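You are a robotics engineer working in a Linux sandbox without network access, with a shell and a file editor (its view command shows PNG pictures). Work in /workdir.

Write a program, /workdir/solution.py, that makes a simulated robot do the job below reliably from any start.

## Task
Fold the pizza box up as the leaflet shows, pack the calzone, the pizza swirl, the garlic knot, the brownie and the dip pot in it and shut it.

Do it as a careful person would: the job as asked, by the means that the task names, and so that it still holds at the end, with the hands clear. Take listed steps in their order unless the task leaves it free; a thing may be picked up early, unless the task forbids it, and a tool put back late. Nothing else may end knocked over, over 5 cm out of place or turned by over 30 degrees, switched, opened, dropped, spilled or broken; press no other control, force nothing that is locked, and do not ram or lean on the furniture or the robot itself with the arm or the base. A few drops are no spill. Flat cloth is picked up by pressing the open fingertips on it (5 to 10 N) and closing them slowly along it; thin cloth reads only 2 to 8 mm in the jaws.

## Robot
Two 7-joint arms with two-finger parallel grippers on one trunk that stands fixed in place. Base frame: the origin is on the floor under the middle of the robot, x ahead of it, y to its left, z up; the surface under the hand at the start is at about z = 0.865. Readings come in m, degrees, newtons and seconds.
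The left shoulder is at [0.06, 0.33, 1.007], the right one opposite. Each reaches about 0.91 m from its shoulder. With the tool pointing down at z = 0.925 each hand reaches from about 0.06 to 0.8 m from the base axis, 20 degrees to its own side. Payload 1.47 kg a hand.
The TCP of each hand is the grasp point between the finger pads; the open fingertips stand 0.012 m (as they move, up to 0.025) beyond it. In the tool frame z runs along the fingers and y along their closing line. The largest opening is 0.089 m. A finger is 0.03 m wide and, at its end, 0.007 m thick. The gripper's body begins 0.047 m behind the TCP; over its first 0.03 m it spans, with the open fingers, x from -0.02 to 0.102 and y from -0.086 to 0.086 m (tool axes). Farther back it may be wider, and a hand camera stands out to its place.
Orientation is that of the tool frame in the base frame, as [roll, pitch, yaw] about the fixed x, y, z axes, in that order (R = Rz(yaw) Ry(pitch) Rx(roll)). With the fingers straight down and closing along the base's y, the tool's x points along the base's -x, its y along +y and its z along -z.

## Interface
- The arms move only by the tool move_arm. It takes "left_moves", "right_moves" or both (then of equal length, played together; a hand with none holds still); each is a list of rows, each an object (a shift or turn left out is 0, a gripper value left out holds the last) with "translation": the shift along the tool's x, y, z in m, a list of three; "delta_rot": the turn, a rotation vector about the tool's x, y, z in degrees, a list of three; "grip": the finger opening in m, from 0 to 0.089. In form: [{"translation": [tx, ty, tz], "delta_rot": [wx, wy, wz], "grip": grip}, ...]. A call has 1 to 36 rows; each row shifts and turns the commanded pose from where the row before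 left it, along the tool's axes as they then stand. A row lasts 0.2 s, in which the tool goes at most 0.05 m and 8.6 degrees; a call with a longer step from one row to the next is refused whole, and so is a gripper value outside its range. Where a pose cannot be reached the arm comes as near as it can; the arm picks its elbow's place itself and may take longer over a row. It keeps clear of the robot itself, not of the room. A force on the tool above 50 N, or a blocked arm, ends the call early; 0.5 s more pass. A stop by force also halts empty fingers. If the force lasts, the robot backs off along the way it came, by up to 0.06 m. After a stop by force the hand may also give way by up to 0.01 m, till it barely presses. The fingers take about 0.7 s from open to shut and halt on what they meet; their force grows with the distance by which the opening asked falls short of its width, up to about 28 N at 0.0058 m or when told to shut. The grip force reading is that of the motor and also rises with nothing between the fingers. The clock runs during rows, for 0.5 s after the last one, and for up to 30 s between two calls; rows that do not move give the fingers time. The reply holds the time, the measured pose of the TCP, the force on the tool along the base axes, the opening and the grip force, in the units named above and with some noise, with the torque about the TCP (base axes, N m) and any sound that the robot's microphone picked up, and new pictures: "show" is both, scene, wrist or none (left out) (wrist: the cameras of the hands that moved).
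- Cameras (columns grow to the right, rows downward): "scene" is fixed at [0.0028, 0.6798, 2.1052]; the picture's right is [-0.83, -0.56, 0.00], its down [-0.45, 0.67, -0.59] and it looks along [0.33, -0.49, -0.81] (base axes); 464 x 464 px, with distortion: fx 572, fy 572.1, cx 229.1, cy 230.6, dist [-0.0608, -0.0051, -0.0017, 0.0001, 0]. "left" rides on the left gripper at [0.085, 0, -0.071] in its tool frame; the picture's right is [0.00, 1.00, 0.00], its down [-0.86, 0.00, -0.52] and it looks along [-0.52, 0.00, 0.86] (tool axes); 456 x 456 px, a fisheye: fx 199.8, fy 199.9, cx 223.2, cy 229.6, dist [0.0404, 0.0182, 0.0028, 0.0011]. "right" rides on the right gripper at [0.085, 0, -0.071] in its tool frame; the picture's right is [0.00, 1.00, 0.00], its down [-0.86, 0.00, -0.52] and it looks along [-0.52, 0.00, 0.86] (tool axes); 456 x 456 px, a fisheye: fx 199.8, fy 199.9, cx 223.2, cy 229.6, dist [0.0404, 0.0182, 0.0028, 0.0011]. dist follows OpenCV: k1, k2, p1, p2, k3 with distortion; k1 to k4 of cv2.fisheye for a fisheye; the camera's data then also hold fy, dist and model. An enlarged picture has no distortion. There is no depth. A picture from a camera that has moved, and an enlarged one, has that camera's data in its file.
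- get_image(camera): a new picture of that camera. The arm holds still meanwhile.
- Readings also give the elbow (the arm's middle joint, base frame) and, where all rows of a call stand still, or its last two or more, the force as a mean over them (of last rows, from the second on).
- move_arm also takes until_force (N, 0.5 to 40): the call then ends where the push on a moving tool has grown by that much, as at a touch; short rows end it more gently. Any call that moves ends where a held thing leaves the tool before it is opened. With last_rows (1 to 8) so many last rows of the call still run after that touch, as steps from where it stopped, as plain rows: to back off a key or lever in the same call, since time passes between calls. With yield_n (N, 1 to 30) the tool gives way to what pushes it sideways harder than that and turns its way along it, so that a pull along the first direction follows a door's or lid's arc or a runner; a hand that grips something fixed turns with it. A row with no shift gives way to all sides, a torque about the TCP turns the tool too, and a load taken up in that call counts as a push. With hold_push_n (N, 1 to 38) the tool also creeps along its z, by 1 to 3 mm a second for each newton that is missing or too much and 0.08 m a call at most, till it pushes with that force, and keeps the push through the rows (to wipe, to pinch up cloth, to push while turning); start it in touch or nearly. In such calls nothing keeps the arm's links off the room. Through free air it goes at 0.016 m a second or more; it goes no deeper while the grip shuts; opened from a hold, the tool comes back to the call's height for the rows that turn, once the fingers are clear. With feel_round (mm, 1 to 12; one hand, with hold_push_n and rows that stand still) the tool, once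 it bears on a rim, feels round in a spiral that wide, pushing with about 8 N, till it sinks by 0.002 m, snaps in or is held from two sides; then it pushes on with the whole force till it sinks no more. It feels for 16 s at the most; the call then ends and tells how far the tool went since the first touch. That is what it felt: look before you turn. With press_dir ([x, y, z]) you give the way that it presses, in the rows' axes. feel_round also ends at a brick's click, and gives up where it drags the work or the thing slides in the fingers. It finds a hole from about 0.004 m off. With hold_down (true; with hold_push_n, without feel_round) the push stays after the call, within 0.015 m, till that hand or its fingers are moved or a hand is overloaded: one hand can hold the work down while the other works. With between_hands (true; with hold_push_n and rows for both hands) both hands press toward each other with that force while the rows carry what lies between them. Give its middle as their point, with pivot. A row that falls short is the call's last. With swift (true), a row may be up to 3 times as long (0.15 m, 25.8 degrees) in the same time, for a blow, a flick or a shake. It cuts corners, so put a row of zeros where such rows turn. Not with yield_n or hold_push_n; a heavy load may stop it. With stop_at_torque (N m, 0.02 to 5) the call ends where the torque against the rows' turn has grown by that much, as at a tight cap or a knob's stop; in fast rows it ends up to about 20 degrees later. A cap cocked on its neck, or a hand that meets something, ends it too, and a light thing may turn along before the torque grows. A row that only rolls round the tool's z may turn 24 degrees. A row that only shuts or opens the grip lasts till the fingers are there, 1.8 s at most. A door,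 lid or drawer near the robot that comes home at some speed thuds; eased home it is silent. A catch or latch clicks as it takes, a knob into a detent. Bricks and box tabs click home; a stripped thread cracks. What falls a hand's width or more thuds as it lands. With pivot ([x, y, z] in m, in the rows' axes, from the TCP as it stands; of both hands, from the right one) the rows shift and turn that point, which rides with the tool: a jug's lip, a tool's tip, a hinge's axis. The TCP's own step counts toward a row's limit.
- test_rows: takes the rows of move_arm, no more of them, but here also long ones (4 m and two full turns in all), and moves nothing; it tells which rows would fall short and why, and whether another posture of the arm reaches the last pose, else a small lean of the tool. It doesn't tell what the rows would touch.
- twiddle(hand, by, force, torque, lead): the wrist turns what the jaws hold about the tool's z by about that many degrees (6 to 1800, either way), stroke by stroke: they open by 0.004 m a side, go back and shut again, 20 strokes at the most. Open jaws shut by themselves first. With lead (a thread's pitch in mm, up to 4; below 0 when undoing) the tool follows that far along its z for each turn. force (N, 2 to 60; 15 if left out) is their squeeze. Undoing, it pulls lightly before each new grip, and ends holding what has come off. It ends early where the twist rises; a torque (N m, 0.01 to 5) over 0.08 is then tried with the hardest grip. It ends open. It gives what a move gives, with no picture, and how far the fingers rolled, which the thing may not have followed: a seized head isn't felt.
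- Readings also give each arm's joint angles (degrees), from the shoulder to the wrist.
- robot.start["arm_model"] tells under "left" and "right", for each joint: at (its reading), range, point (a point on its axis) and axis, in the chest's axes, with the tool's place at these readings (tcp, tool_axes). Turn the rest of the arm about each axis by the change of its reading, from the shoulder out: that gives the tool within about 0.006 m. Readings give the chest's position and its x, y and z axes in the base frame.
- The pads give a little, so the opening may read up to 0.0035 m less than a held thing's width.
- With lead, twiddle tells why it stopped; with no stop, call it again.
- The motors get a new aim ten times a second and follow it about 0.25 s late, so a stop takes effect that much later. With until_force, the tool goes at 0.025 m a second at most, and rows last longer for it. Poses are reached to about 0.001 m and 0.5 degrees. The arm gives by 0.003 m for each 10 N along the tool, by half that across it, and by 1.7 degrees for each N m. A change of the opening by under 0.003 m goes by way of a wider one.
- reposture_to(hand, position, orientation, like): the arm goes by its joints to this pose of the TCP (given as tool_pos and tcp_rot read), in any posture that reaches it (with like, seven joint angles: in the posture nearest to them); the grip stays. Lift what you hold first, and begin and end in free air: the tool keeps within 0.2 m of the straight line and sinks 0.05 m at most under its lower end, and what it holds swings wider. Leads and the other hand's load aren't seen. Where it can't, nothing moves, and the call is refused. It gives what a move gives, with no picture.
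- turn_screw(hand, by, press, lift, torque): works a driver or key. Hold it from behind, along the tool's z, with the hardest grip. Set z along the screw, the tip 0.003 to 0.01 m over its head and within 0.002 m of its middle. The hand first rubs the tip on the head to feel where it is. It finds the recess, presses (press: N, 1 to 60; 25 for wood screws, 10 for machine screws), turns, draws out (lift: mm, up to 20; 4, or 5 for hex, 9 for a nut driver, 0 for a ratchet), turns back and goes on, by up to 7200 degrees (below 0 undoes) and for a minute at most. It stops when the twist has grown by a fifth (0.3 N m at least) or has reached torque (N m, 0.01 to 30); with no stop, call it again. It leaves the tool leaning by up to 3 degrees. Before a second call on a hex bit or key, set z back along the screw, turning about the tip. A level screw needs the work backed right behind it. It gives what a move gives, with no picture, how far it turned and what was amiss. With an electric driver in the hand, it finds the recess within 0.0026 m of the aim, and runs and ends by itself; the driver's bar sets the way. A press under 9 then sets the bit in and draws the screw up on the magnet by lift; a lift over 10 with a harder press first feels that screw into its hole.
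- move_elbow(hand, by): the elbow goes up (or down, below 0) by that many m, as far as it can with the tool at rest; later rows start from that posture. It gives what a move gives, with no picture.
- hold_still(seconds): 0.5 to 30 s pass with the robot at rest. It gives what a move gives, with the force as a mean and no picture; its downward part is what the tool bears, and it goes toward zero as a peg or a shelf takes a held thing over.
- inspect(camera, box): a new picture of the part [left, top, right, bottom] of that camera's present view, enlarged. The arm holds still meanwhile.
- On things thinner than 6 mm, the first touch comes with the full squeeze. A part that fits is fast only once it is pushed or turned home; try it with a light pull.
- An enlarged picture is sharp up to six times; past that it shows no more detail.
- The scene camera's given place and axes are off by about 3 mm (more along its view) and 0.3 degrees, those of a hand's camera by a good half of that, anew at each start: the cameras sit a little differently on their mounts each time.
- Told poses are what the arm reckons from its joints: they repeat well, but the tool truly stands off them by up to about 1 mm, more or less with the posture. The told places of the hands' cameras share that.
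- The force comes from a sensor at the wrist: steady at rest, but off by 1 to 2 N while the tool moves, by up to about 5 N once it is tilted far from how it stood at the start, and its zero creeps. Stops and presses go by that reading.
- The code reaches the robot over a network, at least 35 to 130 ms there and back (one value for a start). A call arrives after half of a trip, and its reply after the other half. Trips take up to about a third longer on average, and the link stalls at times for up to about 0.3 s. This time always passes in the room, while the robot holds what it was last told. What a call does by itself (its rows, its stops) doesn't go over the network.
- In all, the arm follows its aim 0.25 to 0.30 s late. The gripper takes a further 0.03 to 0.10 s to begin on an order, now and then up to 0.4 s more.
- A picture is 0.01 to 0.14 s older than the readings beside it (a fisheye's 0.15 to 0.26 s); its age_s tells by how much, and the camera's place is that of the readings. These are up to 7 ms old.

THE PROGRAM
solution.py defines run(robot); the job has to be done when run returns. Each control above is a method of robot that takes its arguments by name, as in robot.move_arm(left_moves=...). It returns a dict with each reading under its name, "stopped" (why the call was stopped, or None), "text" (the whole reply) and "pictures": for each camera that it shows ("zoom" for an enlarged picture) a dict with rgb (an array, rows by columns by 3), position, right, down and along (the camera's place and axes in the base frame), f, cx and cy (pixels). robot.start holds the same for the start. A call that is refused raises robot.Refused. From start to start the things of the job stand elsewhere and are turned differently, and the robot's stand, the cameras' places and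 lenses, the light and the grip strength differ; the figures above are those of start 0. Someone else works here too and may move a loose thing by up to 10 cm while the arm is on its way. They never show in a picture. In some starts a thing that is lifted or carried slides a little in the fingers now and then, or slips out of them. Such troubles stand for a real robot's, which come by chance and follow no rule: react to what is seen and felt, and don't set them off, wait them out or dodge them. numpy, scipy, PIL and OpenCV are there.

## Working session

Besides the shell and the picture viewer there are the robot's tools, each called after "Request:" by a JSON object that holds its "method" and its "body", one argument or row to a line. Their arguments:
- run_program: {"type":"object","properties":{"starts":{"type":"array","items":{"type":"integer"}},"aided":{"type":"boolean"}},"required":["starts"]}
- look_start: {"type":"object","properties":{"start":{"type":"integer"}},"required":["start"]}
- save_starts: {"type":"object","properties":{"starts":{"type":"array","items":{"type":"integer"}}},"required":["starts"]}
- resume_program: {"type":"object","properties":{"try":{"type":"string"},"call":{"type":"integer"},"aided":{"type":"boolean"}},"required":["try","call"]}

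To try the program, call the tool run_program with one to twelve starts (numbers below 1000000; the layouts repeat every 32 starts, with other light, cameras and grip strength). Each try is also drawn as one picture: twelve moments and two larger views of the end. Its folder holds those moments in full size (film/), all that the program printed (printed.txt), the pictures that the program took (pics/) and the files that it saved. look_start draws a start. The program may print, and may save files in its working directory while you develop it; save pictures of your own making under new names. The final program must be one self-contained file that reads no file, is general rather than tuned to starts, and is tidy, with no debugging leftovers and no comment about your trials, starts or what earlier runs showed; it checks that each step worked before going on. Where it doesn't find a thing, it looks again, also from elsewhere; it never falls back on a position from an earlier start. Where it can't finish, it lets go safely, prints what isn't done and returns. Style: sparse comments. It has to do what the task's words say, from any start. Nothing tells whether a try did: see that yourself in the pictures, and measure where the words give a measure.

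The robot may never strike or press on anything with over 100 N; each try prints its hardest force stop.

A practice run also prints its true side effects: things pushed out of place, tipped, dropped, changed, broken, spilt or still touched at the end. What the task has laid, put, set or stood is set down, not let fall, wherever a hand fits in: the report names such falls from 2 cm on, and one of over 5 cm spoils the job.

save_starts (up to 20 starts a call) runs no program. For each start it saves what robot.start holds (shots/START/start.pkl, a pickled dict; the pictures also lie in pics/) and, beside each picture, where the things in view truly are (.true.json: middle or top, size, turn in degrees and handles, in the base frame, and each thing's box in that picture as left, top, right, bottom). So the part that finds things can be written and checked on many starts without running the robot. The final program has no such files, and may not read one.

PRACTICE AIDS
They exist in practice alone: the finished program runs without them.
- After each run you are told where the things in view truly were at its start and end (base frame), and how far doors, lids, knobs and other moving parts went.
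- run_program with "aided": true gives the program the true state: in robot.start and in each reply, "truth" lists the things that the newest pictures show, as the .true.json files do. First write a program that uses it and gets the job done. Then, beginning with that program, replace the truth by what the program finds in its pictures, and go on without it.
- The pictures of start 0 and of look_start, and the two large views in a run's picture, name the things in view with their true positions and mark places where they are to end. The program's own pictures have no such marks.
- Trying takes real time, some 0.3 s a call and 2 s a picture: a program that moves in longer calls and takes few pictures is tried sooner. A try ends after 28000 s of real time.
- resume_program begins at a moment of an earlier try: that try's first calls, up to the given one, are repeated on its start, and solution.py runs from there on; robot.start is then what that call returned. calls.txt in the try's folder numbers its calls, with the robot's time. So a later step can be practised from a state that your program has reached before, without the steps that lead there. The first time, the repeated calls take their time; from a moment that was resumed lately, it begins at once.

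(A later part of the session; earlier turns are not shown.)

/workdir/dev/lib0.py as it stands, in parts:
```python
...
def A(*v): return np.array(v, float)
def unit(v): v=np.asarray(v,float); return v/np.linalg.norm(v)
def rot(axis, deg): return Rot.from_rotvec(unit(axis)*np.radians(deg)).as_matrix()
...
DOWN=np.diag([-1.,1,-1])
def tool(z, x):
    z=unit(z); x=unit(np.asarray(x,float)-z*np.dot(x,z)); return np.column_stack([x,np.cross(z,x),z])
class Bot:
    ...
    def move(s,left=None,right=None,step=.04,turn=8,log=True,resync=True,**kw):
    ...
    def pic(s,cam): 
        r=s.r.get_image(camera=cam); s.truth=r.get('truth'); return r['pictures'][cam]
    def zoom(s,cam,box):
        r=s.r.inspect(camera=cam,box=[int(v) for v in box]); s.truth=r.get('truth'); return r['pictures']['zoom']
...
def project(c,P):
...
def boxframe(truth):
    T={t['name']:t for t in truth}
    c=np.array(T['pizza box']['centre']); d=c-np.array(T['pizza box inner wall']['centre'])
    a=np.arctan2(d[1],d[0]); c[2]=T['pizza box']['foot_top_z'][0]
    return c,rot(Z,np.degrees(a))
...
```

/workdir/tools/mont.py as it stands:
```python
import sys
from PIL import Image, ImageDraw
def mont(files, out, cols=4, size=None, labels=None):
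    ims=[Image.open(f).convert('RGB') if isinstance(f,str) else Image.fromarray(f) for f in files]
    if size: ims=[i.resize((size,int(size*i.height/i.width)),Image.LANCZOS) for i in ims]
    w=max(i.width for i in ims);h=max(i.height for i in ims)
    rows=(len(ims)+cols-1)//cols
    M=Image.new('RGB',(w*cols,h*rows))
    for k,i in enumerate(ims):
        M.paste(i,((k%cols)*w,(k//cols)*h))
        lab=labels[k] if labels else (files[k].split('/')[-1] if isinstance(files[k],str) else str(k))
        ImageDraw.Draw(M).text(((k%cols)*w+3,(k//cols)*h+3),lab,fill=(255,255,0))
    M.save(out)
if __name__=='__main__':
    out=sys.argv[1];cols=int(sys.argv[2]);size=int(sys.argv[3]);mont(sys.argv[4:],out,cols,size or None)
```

```bash
cd /workdir; cat > tools/ortho.py <<'E'
import sys,json,numpy as np,cv2
sys.path.insert(0,'/workdir/dev');sys.path.insert(0,'/workdir/tools')
from lib0 import *
from PIL import Image
def load(f):
    c=json.load(open(f.replace('.png','.json')))
    c={k:(np.array(v) if isinstance(v,list) else v) for k,v in c.items()}
    c['rgb']=np.array(Image.open(f).convert('RGB'));return c
def ortho(c,o,U,V,ur,vr,s):
    u,v=np.meshgrid(np.arange(ur[0],ur[1],s),np.arange(vr[0],vr[1],s))
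    P=o+u.reshape(-1,1)*U+v.reshape(-1,1)*V
    q=project(c,P).astype(np.float32).reshape(u.shape+(2,))
    return cv2.remap(c['rgb'],q[...,0],q[...,1],cv2.INTER_CUBIC)
E
ls runs/004_start0/pics/*.png; python3 tools/mont.py view/a.png 4 456 runs/004_start0/pics/0{03,04,05,06,07,08,09,10,11,12,13,14,15,16,17,18,19,20}*.png 2>&1 | tail -1
```

```text
runs/004_start0/pics/000_left.png
runs/004_start0/pics/000_right.png
runs/004_start0/pics/000_scene.png
runs/004_start0/pics/003_right.png
runs/004_start0/pics/004_zoom.png
runs/004_start0/pics/005_zoom.png
runs/004_start0/pics/007_right.png
runs/004_start0/pics/008_zoom.png
runs/004_start0/pics/009_zoom.png
runs/004_start0/pics/012_right.png
runs/004_start0/pics/013_zoom.png
runs/004_start0/pics/014_zoom.png
runs/004_start0/pics/016_right.png
runs/004_start0/pics/017_zoom.png
runs/004_start0/pics/018_zoom.png
runs/004_start0/pics/020_right.png
runs/004_start0/pics/021_scene.png
FileNotFoundError: [Errno 2] No such file or directory: 'runs/004_start0/pics/006*.png'
```

```bash
cd /workdir; python3 tools/mont.py view/a.png 4 456 $(ls runs/004_start0/pics/*.png | grep -v 000_); cat runs/004_start0/calls.txt | head -30
```

```text
1 1.2 s move_arm
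2 2.8 s move_arm
3 2.9 s get_image
4 3.0 s inspect
5 3.0 s inspect
6 4.5 s move_arm
7 4.5 s get_image
8 4.6 s inspect
9 4.7 s inspect
10 6.0 s move_arm
11 6.1 s get_image
12 6.2 s inspect
13 6.3 s inspect
14 7.1 s move_arm
15 7.2 s get_image
16 7.2 s inspect
17 7.3 s inspect
18 9.7 s move_arm
19 9.8 s get_image
20 9.8 s get_image
```

View /workdir/view/a.png

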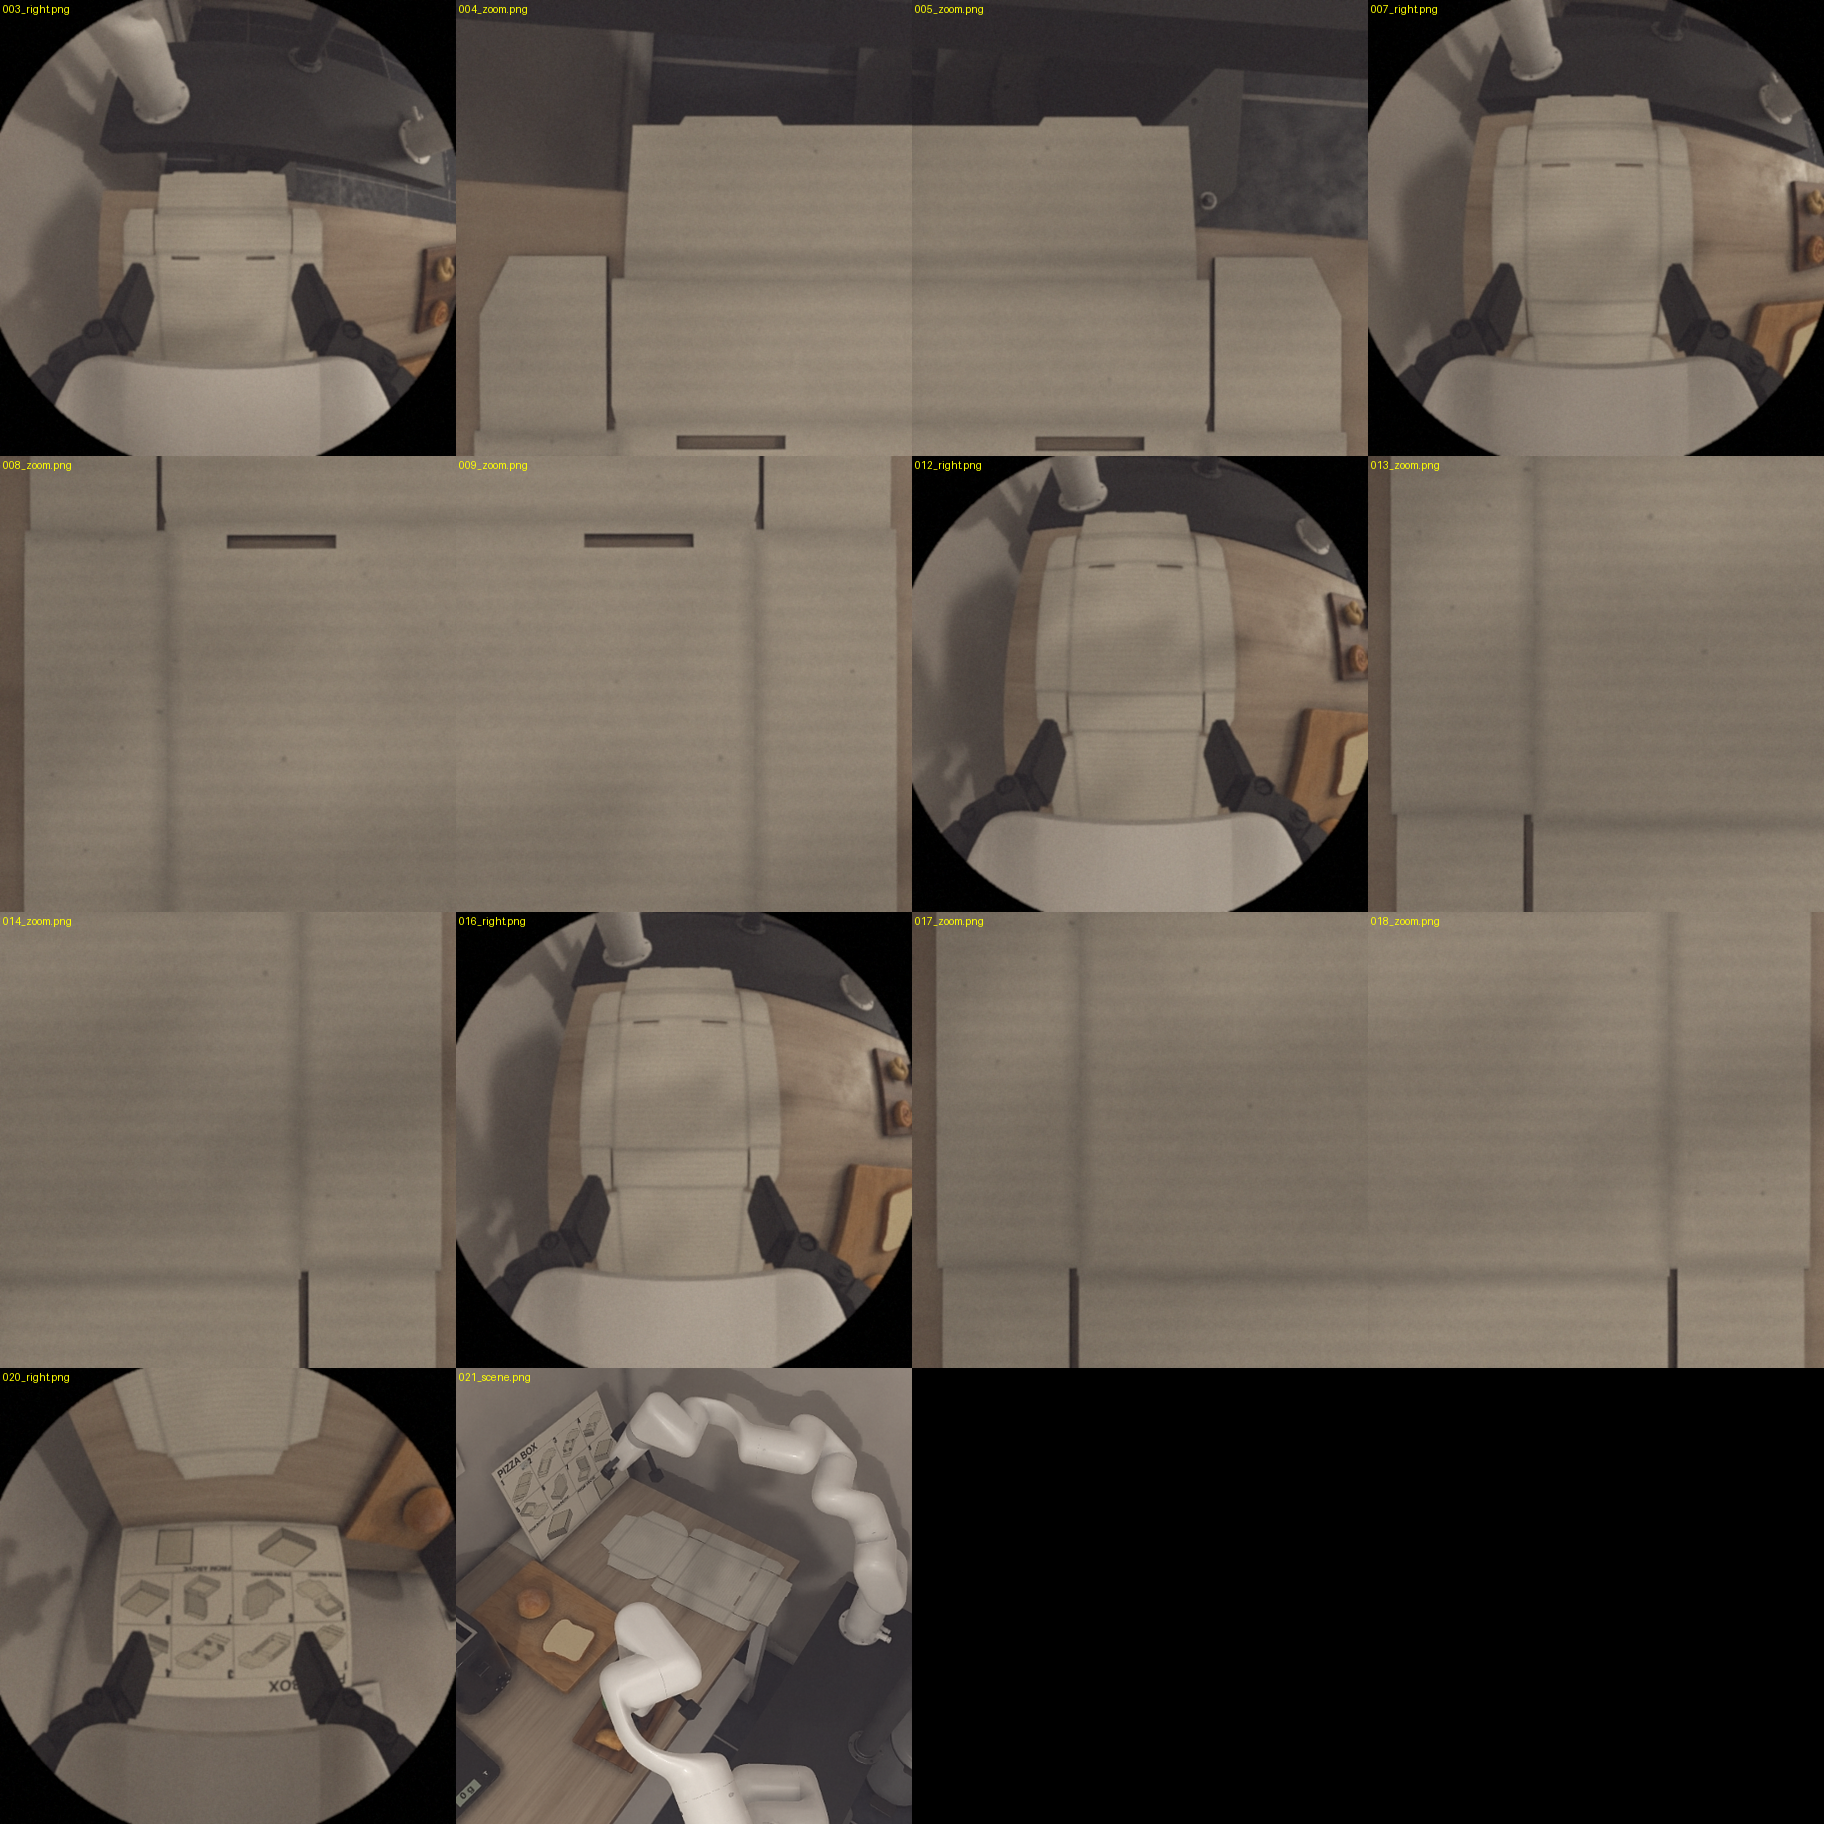

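```bash
cd /workdir; cat > dev/e1.py <<'E'
def run(robot):
    b=Bot(robot)
    c,B=boxframe(robot.start['truth'])
    b.move(left=[(A(.3,.35,1.15),DOWN)])
    def look(P,h,along=-Z,dn=None):
        dn=B@X if dn is None else dn
        along=unit(along);dn=unit(dn-along*np.dot(dn,along))
        z=.857*along-.515*dn; x=-.515*along-.857*dn
        R=tool(z,x); cam=P-along*h
        b.move(right=[(cam-R@A(.085,0,-.071),R)])
    look(c+B@A(.25,0,0),.27,A(.4,0,-.9))
    b.pic('right');print(b.truth)
    for bx in ([123,150,233,260],[213,150,323,260],[123,200,233,310],[213,200,323,310]): b.zoom('right',bx)
    look(A(.96,-.136,1.03),.33,A(1,0,-.5),Z)
    b.pic('right')
    for bx in ([113,190,233,310],[213,190,333,310]): b.zoom('right',bx)
    # the left gripper, seen by the right camera
    b.move(right=[(A(.4,-.2,1.1),DOWN)])
    G=A(.45,.08,1.05)
    look(G+A(0,0,.03),.25,Y,Z)
    for yaw in (0,-90):
      for g in (.089,.04,0):
        b.move(left=[(G,rot(Z,yaw)@DOWN,g,5)])
        b.zoom('right',[143,140,303,300])
E
./mk dev/lib0.py dev/e1.py
```

```text
(no output)
```

Request:
{"method": "run_program", "body": {
  "starts": [0],
  "aided": true
}}

```text
start 0: the program ran to its end; ended at 26 s after 25 calls; force stops 0; side effects: none; picture: runs/005_start0/film.png
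truly, at the start (base frame, m): pizza box middle [0.454, -0.167, 0.866], turned -86.0 degrees; calzone middle [0.4, 0.377, 0.888], turned 11.0 degrees; pizza box inside top [0.456, -0.167, 0.868], turned -86.0 degrees; pizza swirl middle [0.459, 0.229, 0.886], turned -79.0 degrees; garlic knot middle [0.377, 0.221, 0.888], turned -79.0 degrees; brownie middle [0.368, 0.299, 0.887], turned -79.0 degrees; dip pot middle [0.45, 0.308, 0.888], turned -79.0 degrees; serving board middle [0.408, 0.303, 0.871], turned -83.0 degrees; pizza box left side middle [0.446, -0.056, 0.866], turned to 0.0 degrees (shut 90.0, open 0.0); pizza box left front ear middle [0.329, -0.065, 0.866], turned to -0.0 degrees (shut 90.0, open 0.0); pizza box front wall middle [0.339, -0.175, 0.866], turned to -0.0 degrees (shut 90.0, open 0.0); pizza box wall top middle [0.311, -0.177, 0.866], turned to -0.0 degrees (shut 90.0, open 0.0); pizza box inner wall middle [0.285, -0.179, 0.866], turned to -0.0 degrees (shut 90.0, open 0.0); pizza box left back ear middle [0.561, -0.048, 0.866], turned to 0.0 degrees (shut 90.0, open 0.0); pizza box back wall middle [0.57, -0.159, 0.866], turned to -0.0 degrees (shut 90.0, open 0.0); slice of bread middle [0.645, 0.24, 0.893], turned -80.0 degrees
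truly, at the end (base frame, m): pizza box middle [0.454, -0.167, 0.866], turned -86.0 degrees; calzone middle [0.4, 0.377, 0.888], turned 11.0 degrees; pizza box inside top [0.456, -0.167, 0.868], turned -86.0 degrees; pizza swirl middle [0.459, 0.229, 0.886], turned -79.0 degrees; garlic knot middle [0.377, 0.221, 0.888], turned -79.0 degrees; brownie middle [0.368, 0.299, 0.887], turned -79.0 degrees; dip pot middle [0.45, 0.308, 0.888], turned -79.0 degrees; pizza box left side middle [0.446, -0.056, 0.866], turned to 0.0 degrees (shut 90.0, open 0.0); pizza box left back ear middle [0.561, -0.048, 0.866], turned to 0.0 degrees (shut 90.0, open 0.0); pizza box front wall middle [0.339, -0.175, 0.866], turned to -0.0 degrees (shut 90.0, open 0.0); pizza box left front ear middle [0.329, -0.065, 0.866], turned to -0.0 degrees (shut 90.0, open 0.0); pizza box wall top middle [0.311, -0.177, 0.866], turned to -0.0 degrees (shut 90.0, open 0.0); pizza box inner wall middle [0.285, -0.179, 0.866], turned to -0.0 degrees (shut 90.0, open 0.0); pizza box right side middle [0.462, -0.277, 0.866], turned to 0.0 degrees (shut 90.0, open 0.0); serving board middle [0.408, 0.303, 0.871], turned -83.0 degrees; pizza box back wall middle [0.57, -0.159, 0.866], turned to -0.0 degrees (shut 90.0, open 0.0)
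truly, parts that move: pizza box left side turns from 90 (shut) to 0 (open) degrees: 0 at the start, 0 to 0 on the way, 0 at the end; pizza box left front ear turns from 90 (shut) to 0 (open) degrees: -0 at the start, -0 to -0 on the way, -0 at the end; pizza box front wall turns from 90 (shut) to 0 (open) degrees: -0 at the start, -0 to -0 on the way, -0 at the end; pizza box wall top turns from 90 (shut) to 0 (open) degrees: -0 at the start, -0 to -0 on the way, -0 at the end; pizza box inner wall turns from 90 (shut) to 0 (open) degrees: -0 at the start, -0 to -0 on the way, -0 at the end; pizza box left back ear turns from 90 (shut) to 0 (open) degrees: 0 at the start, 0 to 0 on the way, 0 at the end; pizza box back wall turns from 90 (shut) to 0 (open) degrees: -0 at the start, -0 to -0 on the way, -0 at the end; pizza box right side turns from 90 (shut) to 0 (open) degrees: 0 at the start, 0 to 0 on the way, 0 at the end
err[-0.5 -0.5 -0.9] ang0.3 F[0.2, 0.3, -0.6] gap0.0887 gf0.1 J[28, -22, -5, 117, -2, 85, -157]  right joints allow a turn about the tool's z of: [360.0, -20.0]
#14 t12.6 right p[ 0.4171 -0.1476  1.105 ] err[-32.9 -82.2 -11.3] ang72.4 F[0.0, 0.2, -0.1] gap0.0887 gf0.1 J[52, -31, -24, 126, -4, 65, -174] stopped in row 6 (right hand): the arm was blocked (forearm on something outside); the commanded pose is now the measured one right joints allow a turn about the tool's z of: [360.0, -50.0] | the right forearm leant on something, up to 56 N | hardest press of base, trunk or arm so far: 31 N | stops so far: 1 | stopped in row 6 (right hand): the arm was blocked (forearm on something outside); the commanded pose is now the measured one
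#15 t15.0 left p[0.4498 0.0805 1.05  ] err[-0.2  0.5 -0. ] ang0.2 F[0.5, 0.4, 0.3] gap0.0887 gf0.0 J[74, -4, -39, 107, -3, 77, -145]  left joints allow a turn about the tool's z of: [30.0, -320.0] | hardest press of base, trunk or arm so far: 31 N | stops so far: 1
#17 t17.1 left p[0.4487 0.0787 1.0499] err[-1.3 -1.3 -0.1] ang0.4 F[0.1, 0.1, 0.0] gap0.0395 gf0.1 J[74, -5, -39, 107, -3, 76, -145]  left joints allow a turn about the tool's z of: [30.0, -320.0] | hardest press of base, trunk or arm so far: 31 N | stops so far: 1
#19 t18.8 left p[0.4506 0.0798 1.0501] err[ 0.6 -0.2  0.1] ang0.1 F[0.1, 0.1, -0.2] gap0.0 gf22.7 J[73, -4, -39, 107, -2, 76, -145]  left joints allow a turn about the tool's z of: [30.0, -320.0] | hardest press of base, trunk or arm so far: 31 N | stops so far: 1
#21 t22.3 left p[0.4492 0.0804 1.0492] err[-0.8  0.4 -0.8] ang7.9 F[0.3, 0.6, -0.1] gap0.0887 gf0.0 J[175, -100, -30, 99, -94, 150, -175]  left hand out of reach, approached as far as the arm can: row 12 (row 12: joint 1, 7 at its end (1 is at the shoulder); short by 0.002 m and 8.0 degrees) | left joints allow a turn about the tool's z of: [0.0, -350.0] | hardest press of base, trunk or arm so far: 31 N | stops so far: 1
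#23 t24.0 left p[0.4481 0.0814 1.0471] err[-1.9  1.4 -2.9] ang7.7 F[0.1, -0.1, 0.0] gap0.0405 gf0.1 J[173, -99, -32, 99, -91, 148, -175]  left joints allow a turn about the tool's z of: [0.0, -350.0] | hardest press of base, trunk or arm so far: 31 N | stops so far: 1
#25 t25.8 left p[0.4469 0.0833 1.0435] err[-3.1  3.3 -6.5] ang7.3 F[0.1, 0.0, 0.0] gap0.0 gf20.3 J[174, -100, -32, 99, -91, 149, -175]  left joints allow a turn about the tool's z of: [0.0, -350.0] | hardest press of base, trunk or arm so far: 31 N | stops so far: 1
```

```bash
cd /workdir; ls runs/005_start0/pics/*.png; python3 - <<'E'
import sys,glob;sys.path.insert(0,'tools')
from ortho import *
from mont import mont
fs=sorted(glob.glob('runs/005_start0/pics/*zoom.png'))
ims=[np.array(Image.open(f).convert('RGB'))[::-1,::-1] for f in fs[4:6]]
mont(ims[::-1],'view/a.png',2,900)
a=np.radians(4.0);c=A(.454,-.167,.868)
import json
T={t['name']:t for t in json.load(open('shots/0/pics/000_right.true.json'))['things']}
c,B=boxframe(list(T.values()));c[2]=.868
fl=fs[:4]+sorted(glob.glob('runs/004_start0/pics/*zoom.png'))
S=.0003
acc=None
for f in fl:
    cam=load(f);im=ortho(cam,c,B[:,0],-B[:,1],(-.21,.38),(-.15,.15),S).astype(float)
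    cam['rgb']=np.full_like(cam['rgb'],255);m=ortho(cam,c,B[:,0],-B[:,1],(-.21,.38),(-.15,.15),S)[...,:1]>250
    m=cv2.erode(m.astype(np.uint8),np.ones((7,7)))[...,None]>0
    acc=np.where(m,im,0 if acc is None else acc)
acc=np.clip(acc*1.4,0,255).astype(np.uint8).copy()
for x in range(-200,380,20):
    u=int(round((x/1000+.21)/S));cv2.line(acc,(u,0),(u,15),(255,255,0));cv2.putText(acc,str(x),(u-12,28),0,.4,(255,255,0))
for y in range(-140,150,20):
    v=int(round((-y/1000+.15)/S));cv2.line(acc,(0,v),(15,v),(255,255,0));cv2.putText(acc,str(y),(18,v+4),0,.4,(255,255,0))
Image.fromarray(acc).save('view/blank.png')
E
```

```text
runs/005_start0/pics/000_left.png
runs/005_start0/pics/000_right.png
runs/005_start0/pics/000_scene.png
runs/005_start0/pics/003_right.png
runs/005_start0/pics/004_zoom.png
runs/005_start0/pics/005_zoom.png
runs/005_start0/pics/006_zoom.png
runs/005_start0/pics/007_zoom.png
runs/005_start0/pics/010_right.png
runs/005_start0/pics/011_zoom.png
runs/005_start0/pics/012_zoom.png
runs/005_start0/pics/017_zoom.png
runs/005_start0/pics/019_zoom.png
runs/005_start0/pics/022_zoom.png
runs/005_start0/pics/024_zoom.png
runs/005_start0/pics/027_zoom.png
runs/005_start0/pics/029_zoom.png
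```

View /workdir/view/a.png

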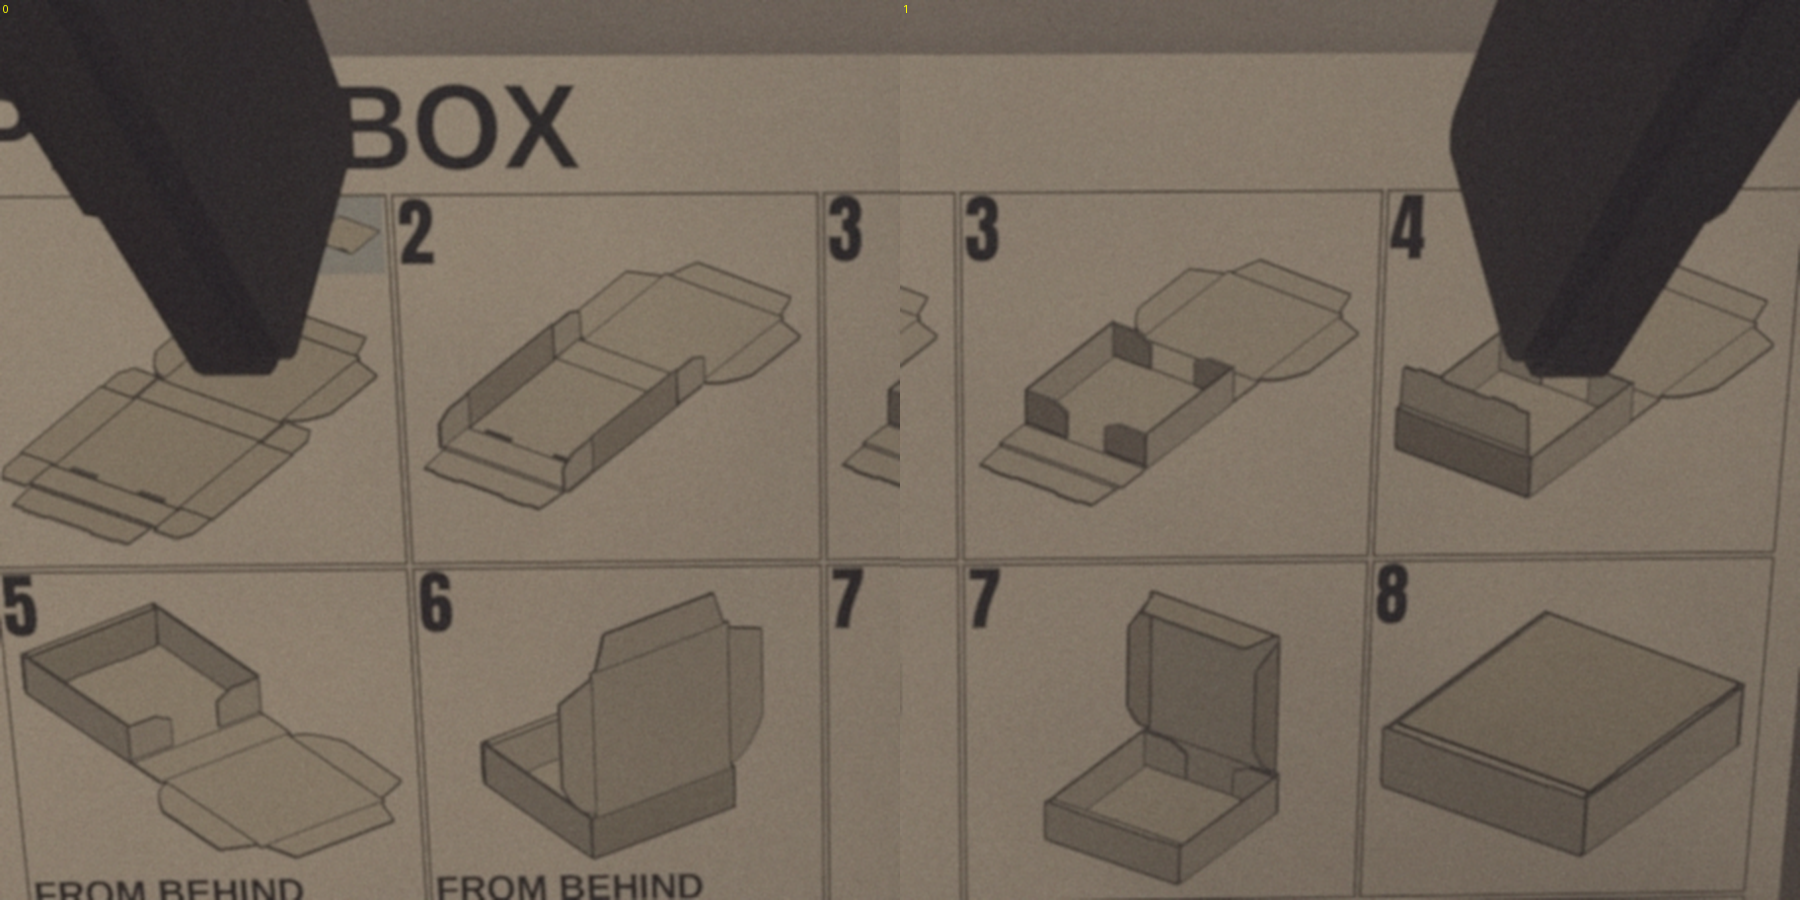

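View /workdir/view/blank.png

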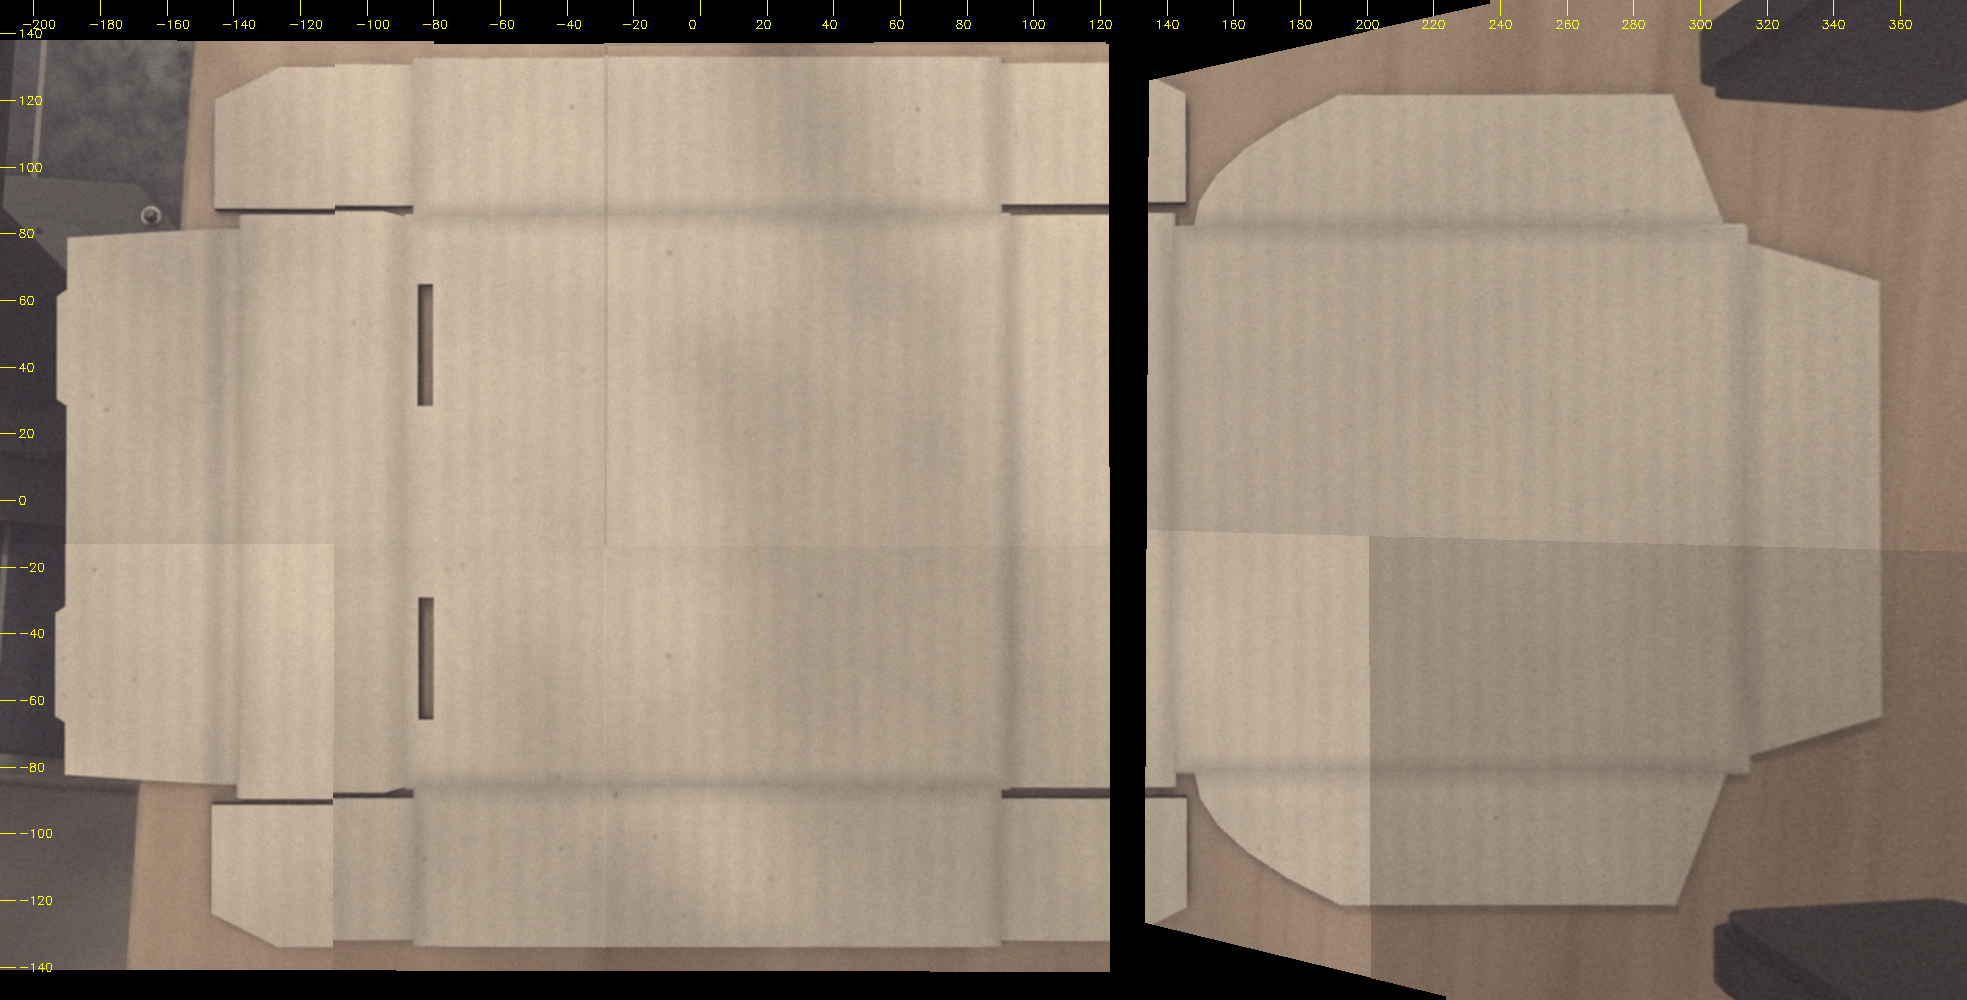

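```bash
cd /workdir; which gcc g++ clang cc; python3 -m pip list 2>/dev/null | head -30; ls $(python3 -c "import numpy,os;print(os.path.dirname(os.path.dirname(numpy.__file__)))"); cat > dev/e1.py <<'E'
def run(robot):
    b=Bot(robot)
    G=A(.42,-.12,1.10)
    b.move(left=[(A(.4,.25,1.15),rot(Z,y)@DOWN) for y in(90,180,270)],right=[(G,DOWN)])
    along=-Y;dn=Z
    R=tool(.857*along-.515*dn,-.515*along-.857*dn)
    cam=G+A(0,.30,.02)
    b.move(left=[(cam-R@A(.085,0,-.071),R)])
    for yaw,gs in ((0,(0,)),(-90,(0,.03,.089))):
      for g in gs:
        b.move(right=[(G,rot(Z,yaw)@DOWN,g,5)])
        b.zoom('left',[123,170,323,370]);b.zoom('left',[188,190,258,260])
E
./mk dev/lib0.py dev/e1.py
```

```text
OpenGL
PIL
__pycache__
absl
absl_py-2.2.2.dist-info
etils
etils-1.12.0.dist-info
fsspec
fsspec-2024.12.0.dist-info
glfw
glfw-2.10.0.dist-info
importlib_resources
importlib_resources-6.4.4.dist-info
mujoco
mujoco-3.10.0.dist-info
mujoco.libs
numpy
numpy-2.3.5.dist-info
numpy.libs
pillow-12.3.0.dist-info
pillow.libs
pyopengl-3.1.10.dist-info
scipy
scipy-1.16.1.dist-info
scipy.libs
typing_extensions-4.15.0.dist-info
typing_extensions.py
zipp
zipp-3.21.0.dist-info
which: no gcc in (/usr/local/sbin:/usr/local/bin:/usr/sbin:/usr/bin:/sbin:/bin)
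which: no g++ in (/usr/local/sbin:/usr/local/bin:/usr/sbin:/usr/bin:/sbin:/bin)
which: no clang in (/usr/local/sbin:/usr/local/bin:/usr/sbin:/usr/bin:/sbin:/bin)
which: no cc in (/usr/local/sbin:/usr/local/bin:/usr/sbin:/usr/bin:/sbin:/bin)
```

Request:
{"method": "run_program", "body": {
  "starts": [0]
}}

```text
start 0: the program ran to its end; ended at 20 s after 14 calls; force stops 0; side effects: none; picture: runs/006_start0/film.png
truly, at the start (base frame, m): pizza box middle [0.454, -0.167, 0.866], turned -86.0 degrees; calzone middle [0.4, 0.377, 0.888], turned 11.0 degrees; pizza box inside top [0.456, -0.167, 0.868], turned -86.0 degrees; pizza swirl middle [0.459, 0.229, 0.886], turned -79.0 degrees; garlic knot middle [0.377, 0.221, 0.888], turned -79.0 degrees; brownie middle [0.368, 0.299, 0.887], turned -79.0 degrees; dip pot middle [0.45, 0.308, 0.888], turned -79.0 degrees; serving board middle [0.408, 0.303, 0.871], turned -83.0 degrees; pizza box left side middle [0.446, -0.056, 0.866], turned to 0.0 degrees (shut 90.0, open 0.0); pizza box left front ear middle [0.329, -0.065, 0.866], turned to -0.0 degrees (shut 90.0, open 0.0); pizza box front wall middle [0.339, -0.175, 0.866], turned to -0.0 degrees (shut 90.0, open 0.0); pizza box wall top middle [0.311, -0.177, 0.866], turned to -0.0 degrees (shut 90.0, open 0.0); pizza box inner wall middle [0.285, -0.179, 0.866], turned to -0.0 degrees (shut 90.0, open 0.0); pizza box left back ear middle [0.561, -0.048, 0.866], turned to 0.0 degrees (shut 90.0, open 0.0); pizza box back wall middle [0.57, -0.159, 0.866], turned to -0.0 degrees (shut 90.0, open 0.0); slice of bread middle [0.645, 0.24, 0.893], turned -80.0 degrees
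truly, at the end (base frame, m): pizza box middle [0.454, -0.167, 0.866], turned -86.0 degrees; calzone middle [0.4, 0.377, 0.888], turned 11.0 degrees; pizza box inside top [0.456, -0.167, 0.868], turned -86.0 degrees; pizza swirl middle [0.459, 0.229, 0.886], turned -79.0 degrees; garlic knot middle [0.377, 0.221, 0.888], turned -79.0 degrees; brownie middle [0.368, 0.299, 0.887], turned -79.0 degrees; dip pot middle [0.45, 0.308, 0.888], turned -79.0 degrees; pizza box left side middle [0.446, -0.056, 0.866], turned to 0.0 degrees (shut 90.0, open 0.0); pizza box front wall middle [0.339, -0.175, 0.866], turned to -0.0 degrees (shut 90.0, open 0.0); pizza box left front ear middle [0.329, -0.065, 0.866], turned to -0.0 degrees (shut 90.0, open 0.0); pizza box wall top middle [0.311, -0.177, 0.866], turned to -0.0 degrees (shut 90.0, open 0.0); pizza box inner wall middle [0.285, -0.179, 0.866], turned to -0.0 degrees (shut 90.0, open 0.0); pizza box back wall middle [0.57, -0.159, 0.866], turned to -0.0 degrees (shut 90.0, open 0.0); pizza box left back ear middle [0.561, -0.048, 0.866], turned to 0.0 degrees (shut 90.0, open 0.0); pizza box right side middle [0.462, -0.277, 0.866], turned to 0.0 degrees (shut 90.0, open 0.0); pizza box right front ear middle [0.345, -0.285, 0.866], turned to -0.0 degrees (shut 90.0, open 0.0)
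truly, parts that move: pizza box left side turns from 90 (shut) to 0 (open) degrees: 0 at the start, 0 to 0 on the way, 0 at the end; pizza box left front ear turns from 90 (shut) to 0 (open) degrees: -0 at the start, -0 to -0 on the way, -0 at the end; pizza box front wall turns from 90 (shut) to 0 (open) degrees: -0 at the start, -0 to -0 on the way, -0 at the end; pizza box wall top turns from 90 (shut) to 0 (open) degrees: -0 at the start, -0 to -0 on the way, -0 at the end; pizza box inner wall turns from 90 (shut) to 0 (open) degrees: -0 at the start, -0 to -0 on the way, -0 at the end; pizza box left back ear turns from 90 (shut) to 0 (open) degrees: 0 at the start, 0 to 0 on the way, 0 at the end; pizza box back wall turns from 90 (shut) to 0 (open) degrees: -0 at the start, -0 to -0 on the way, -0 at the end; pizza box right side turns from 90 (shut) to 0 (open) degrees: 0 at the start, 0 to 0 on the way, 0 at the end
#2 t7.8 left p[0.3997 0.2502 1.1497] err[-0.3  0.2 -0.3] ang0.1 F[0.3, 0.1, -0.2] gap0.0887 gf0.0 J[11, -23, 1, 109, 0, 94, 102]  left joints allow a turn about the tool's z of: [350.0, -80.0] | right joints allow a turn about the tool's z of: [330.0, -30.0]
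#2 t7.8 right p[ 0.42   -0.1199  1.1001] err[0.  0.1 0.1] ang0.1 F[0.1, 0.1, -0.2] gap0.0887 gf0.1 J[32, -12, -2, 107, 0, 84, -149]  left joints allow a turn about the tool's z of: [350.0, -80.0] | right joints allow a turn about the tool's z of: [330.0, -30.0]
#3 t10.0 left p[0.4201 0.0753 1.156 ] err[ 0.1 -0.1 -0.3] ang0.3 F[0.2, 0.2, -0.1] gap0.0887 gf0.1 J[20, -23, -8, 126, 58, 72, 85]  left joints allow a turn about the tool's z of: [340.0, -90.0]
#4 t12.3 right p[ 0.42   -0.1199  1.1001] err[-0.   0.1  0.1] ang0.1 F[-0.1, 0.2, -0.2] gap0.0 gf19.9 J[32, -12, -2, 107, 0, 84, -149]  right joints allow a turn about the tool's z of: [330.0, -30.0]
#7 t15.4 right p[ 0.4202 -0.1203  1.1001] err[ 0.2 -0.3  0.1] ang0.3 F[0.2, 0.2, -0.3] gap0.0 gf19.5 J[24, -12, 5, 108, 1, 84, -61]  right joints allow a turn about the tool's z of: [240.0, -120.0]
#10 t17.6 right p[ 0.4196 -0.1195  1.1001] err[-0.4  0.5  0.1] ang0.2 F[0.1, 0.1, -0.2] gap0.03 gf0.0 J[24, -12, 6, 108, 1, 84, -61]  right joints allow a turn about the tool's z of: [240.0, -110.0]
#13 t19.8 right p[ 0.4211 -0.1197  1.1006] err[1.1 0.3 0.6] ang0.6 F[-0.2, 0.0, 0.1] gap0.0887 gf0.0 J[24, -11, 5, 107, 1, 85, -61]  right joints allow a turn about the tool's z of: [240.0, -110.0]
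```

```bash
cd /workdir; python3 - <<'E'
import sys,glob;sys.path.insert(0,'tools')
from ortho import *
from mont import mont
fs=sorted(glob.glob('runs/006_start0/pics/*zoom.png'))
G=A(.42,-.12,1.10);ims=[]
def grid(im,u0,v0,S,st):
    im=np.clip(im*1.0,0,255);im=(255*(im/255)**.55).astype(np.uint8).copy()
    for x in range(-200,200,st):
        u=int(round((x/1000-u0)/S))
        if 0<=u<im.shape[1]:cv2.line(im,(u,0),(u,8),(255,255,0));cv2.putText(im,str(x),(u-10,22),0,.35,(255,255,0))
        v=int(round((x/1000-v0)/S))
        if 0<=v<im.shape[0]:cv2.line(im,(0,v),(8,v),(255,255,0));cv2.putText(im,str(x),(10,v+4),0,.35,(255,255,0))
    return im
for f in fs[0::2]:
    ims.append(grid(ortho(load(f),G,X,-Z,(-.12,.12),(-.2,.04),.0005),-.12,-.2,.0005,20))
for f in fs[1::2]:
    ims.append(grid(ortho(load(f),G,X,-Z,(-.06,.06),(-.08,.04),.00025),-.06,-.08,.00025,10))
mont(ims,'view/a.png',4)
E
```

```text
(no output)
```

View /workdir/view/a.png

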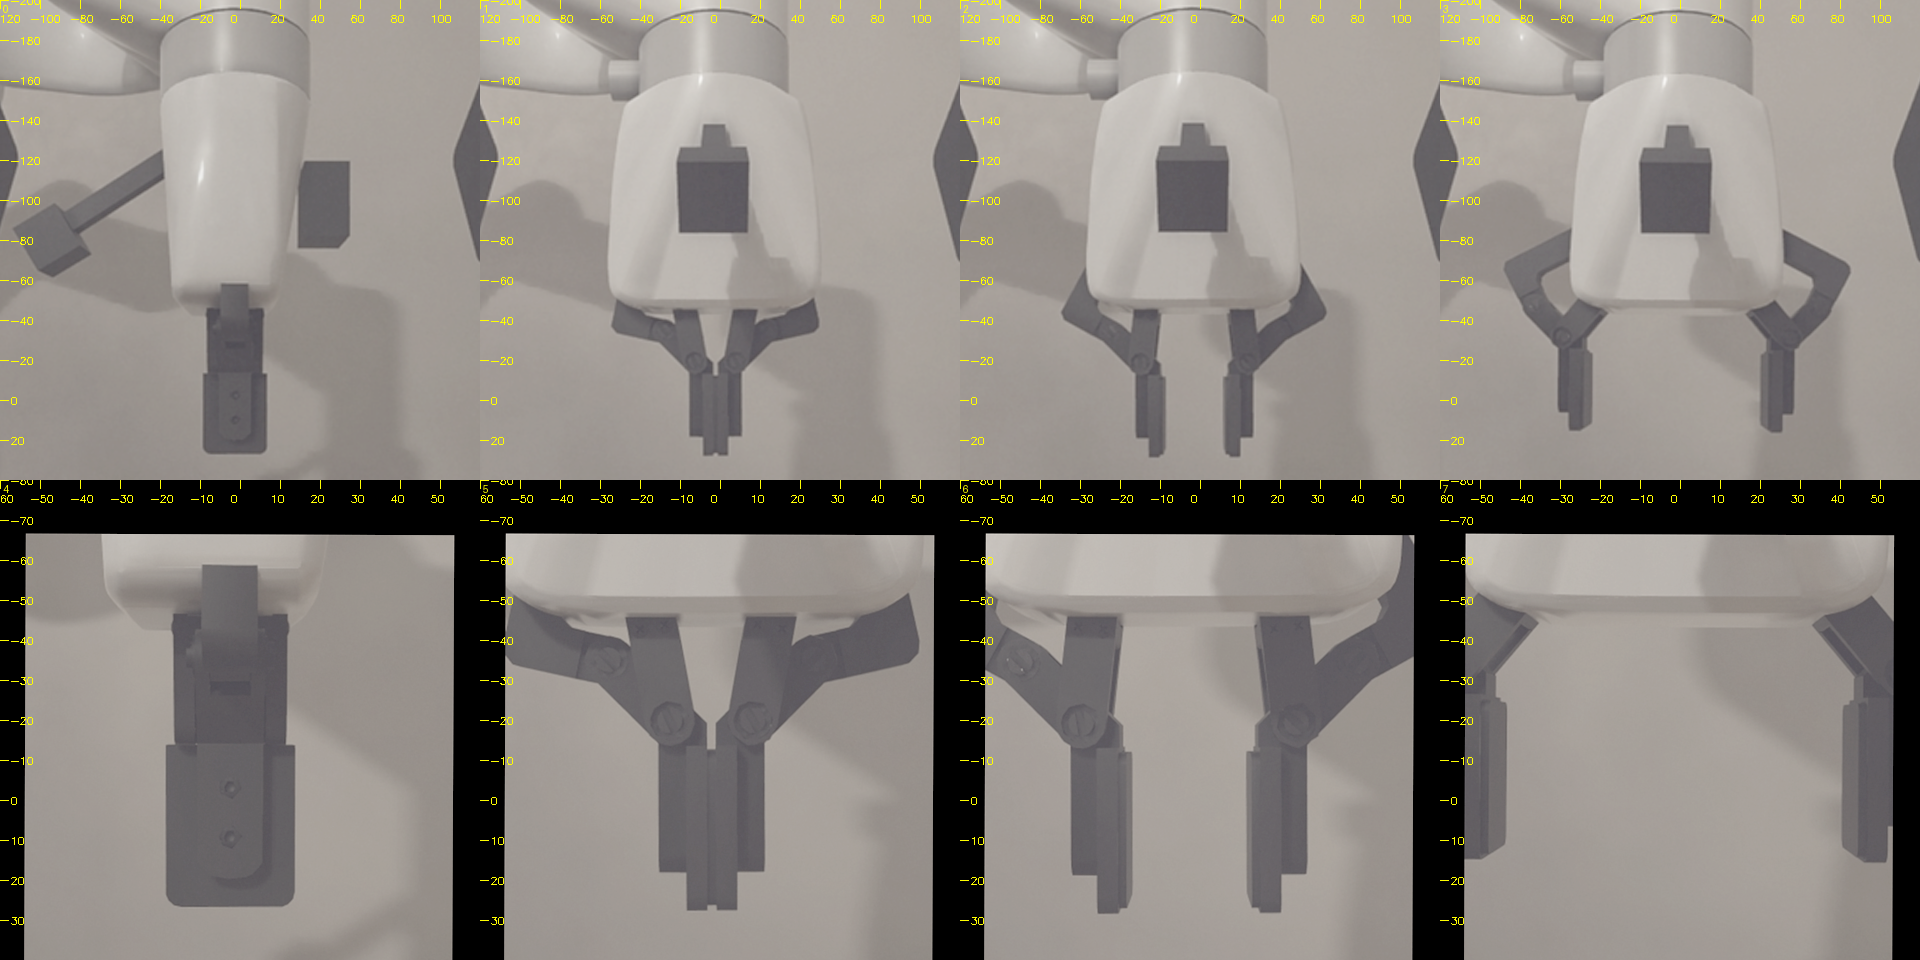

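```bash
cd /workdir; cat > tools/world.py <<'E'
import sys,glob;sys.path.insert(0,'/workdir/tools')
from ortho import *
from mont import mont
def truth(i):
    T={}
    for c in ['scene','left','right']:
        for t in json.load(open(f'/workdir/shots/{i}/pics/000_{c}.true.json'))['things']: T[t['name']]=t
    return T
E
python3 - <<'E'
import sys;sys.path.insert(0,'tools')
from world import *
ims=[]
S=.004
for i in range(32):
    c=load(f'shots/{i}/pics/000_right.png');s=load(f'shots/{i}/pics/000_scene.png')
    im=ortho(s,A(0,0,.865),-Y,-X,(-.45,.75),(-1.1,-.1),S)
    im=np.clip(im*(110/np.median(im[im>0])),0,255).astype(np.uint8).copy()
    for y in(.33,-.33):cv2.line(im,(int((-y+.45)/S),240),(int((-y+.45)/S),250),(255,0,0),2)
    ims.append(im)
mont(ims,'view/a.png',6)
E
```

```text
(no output)
```

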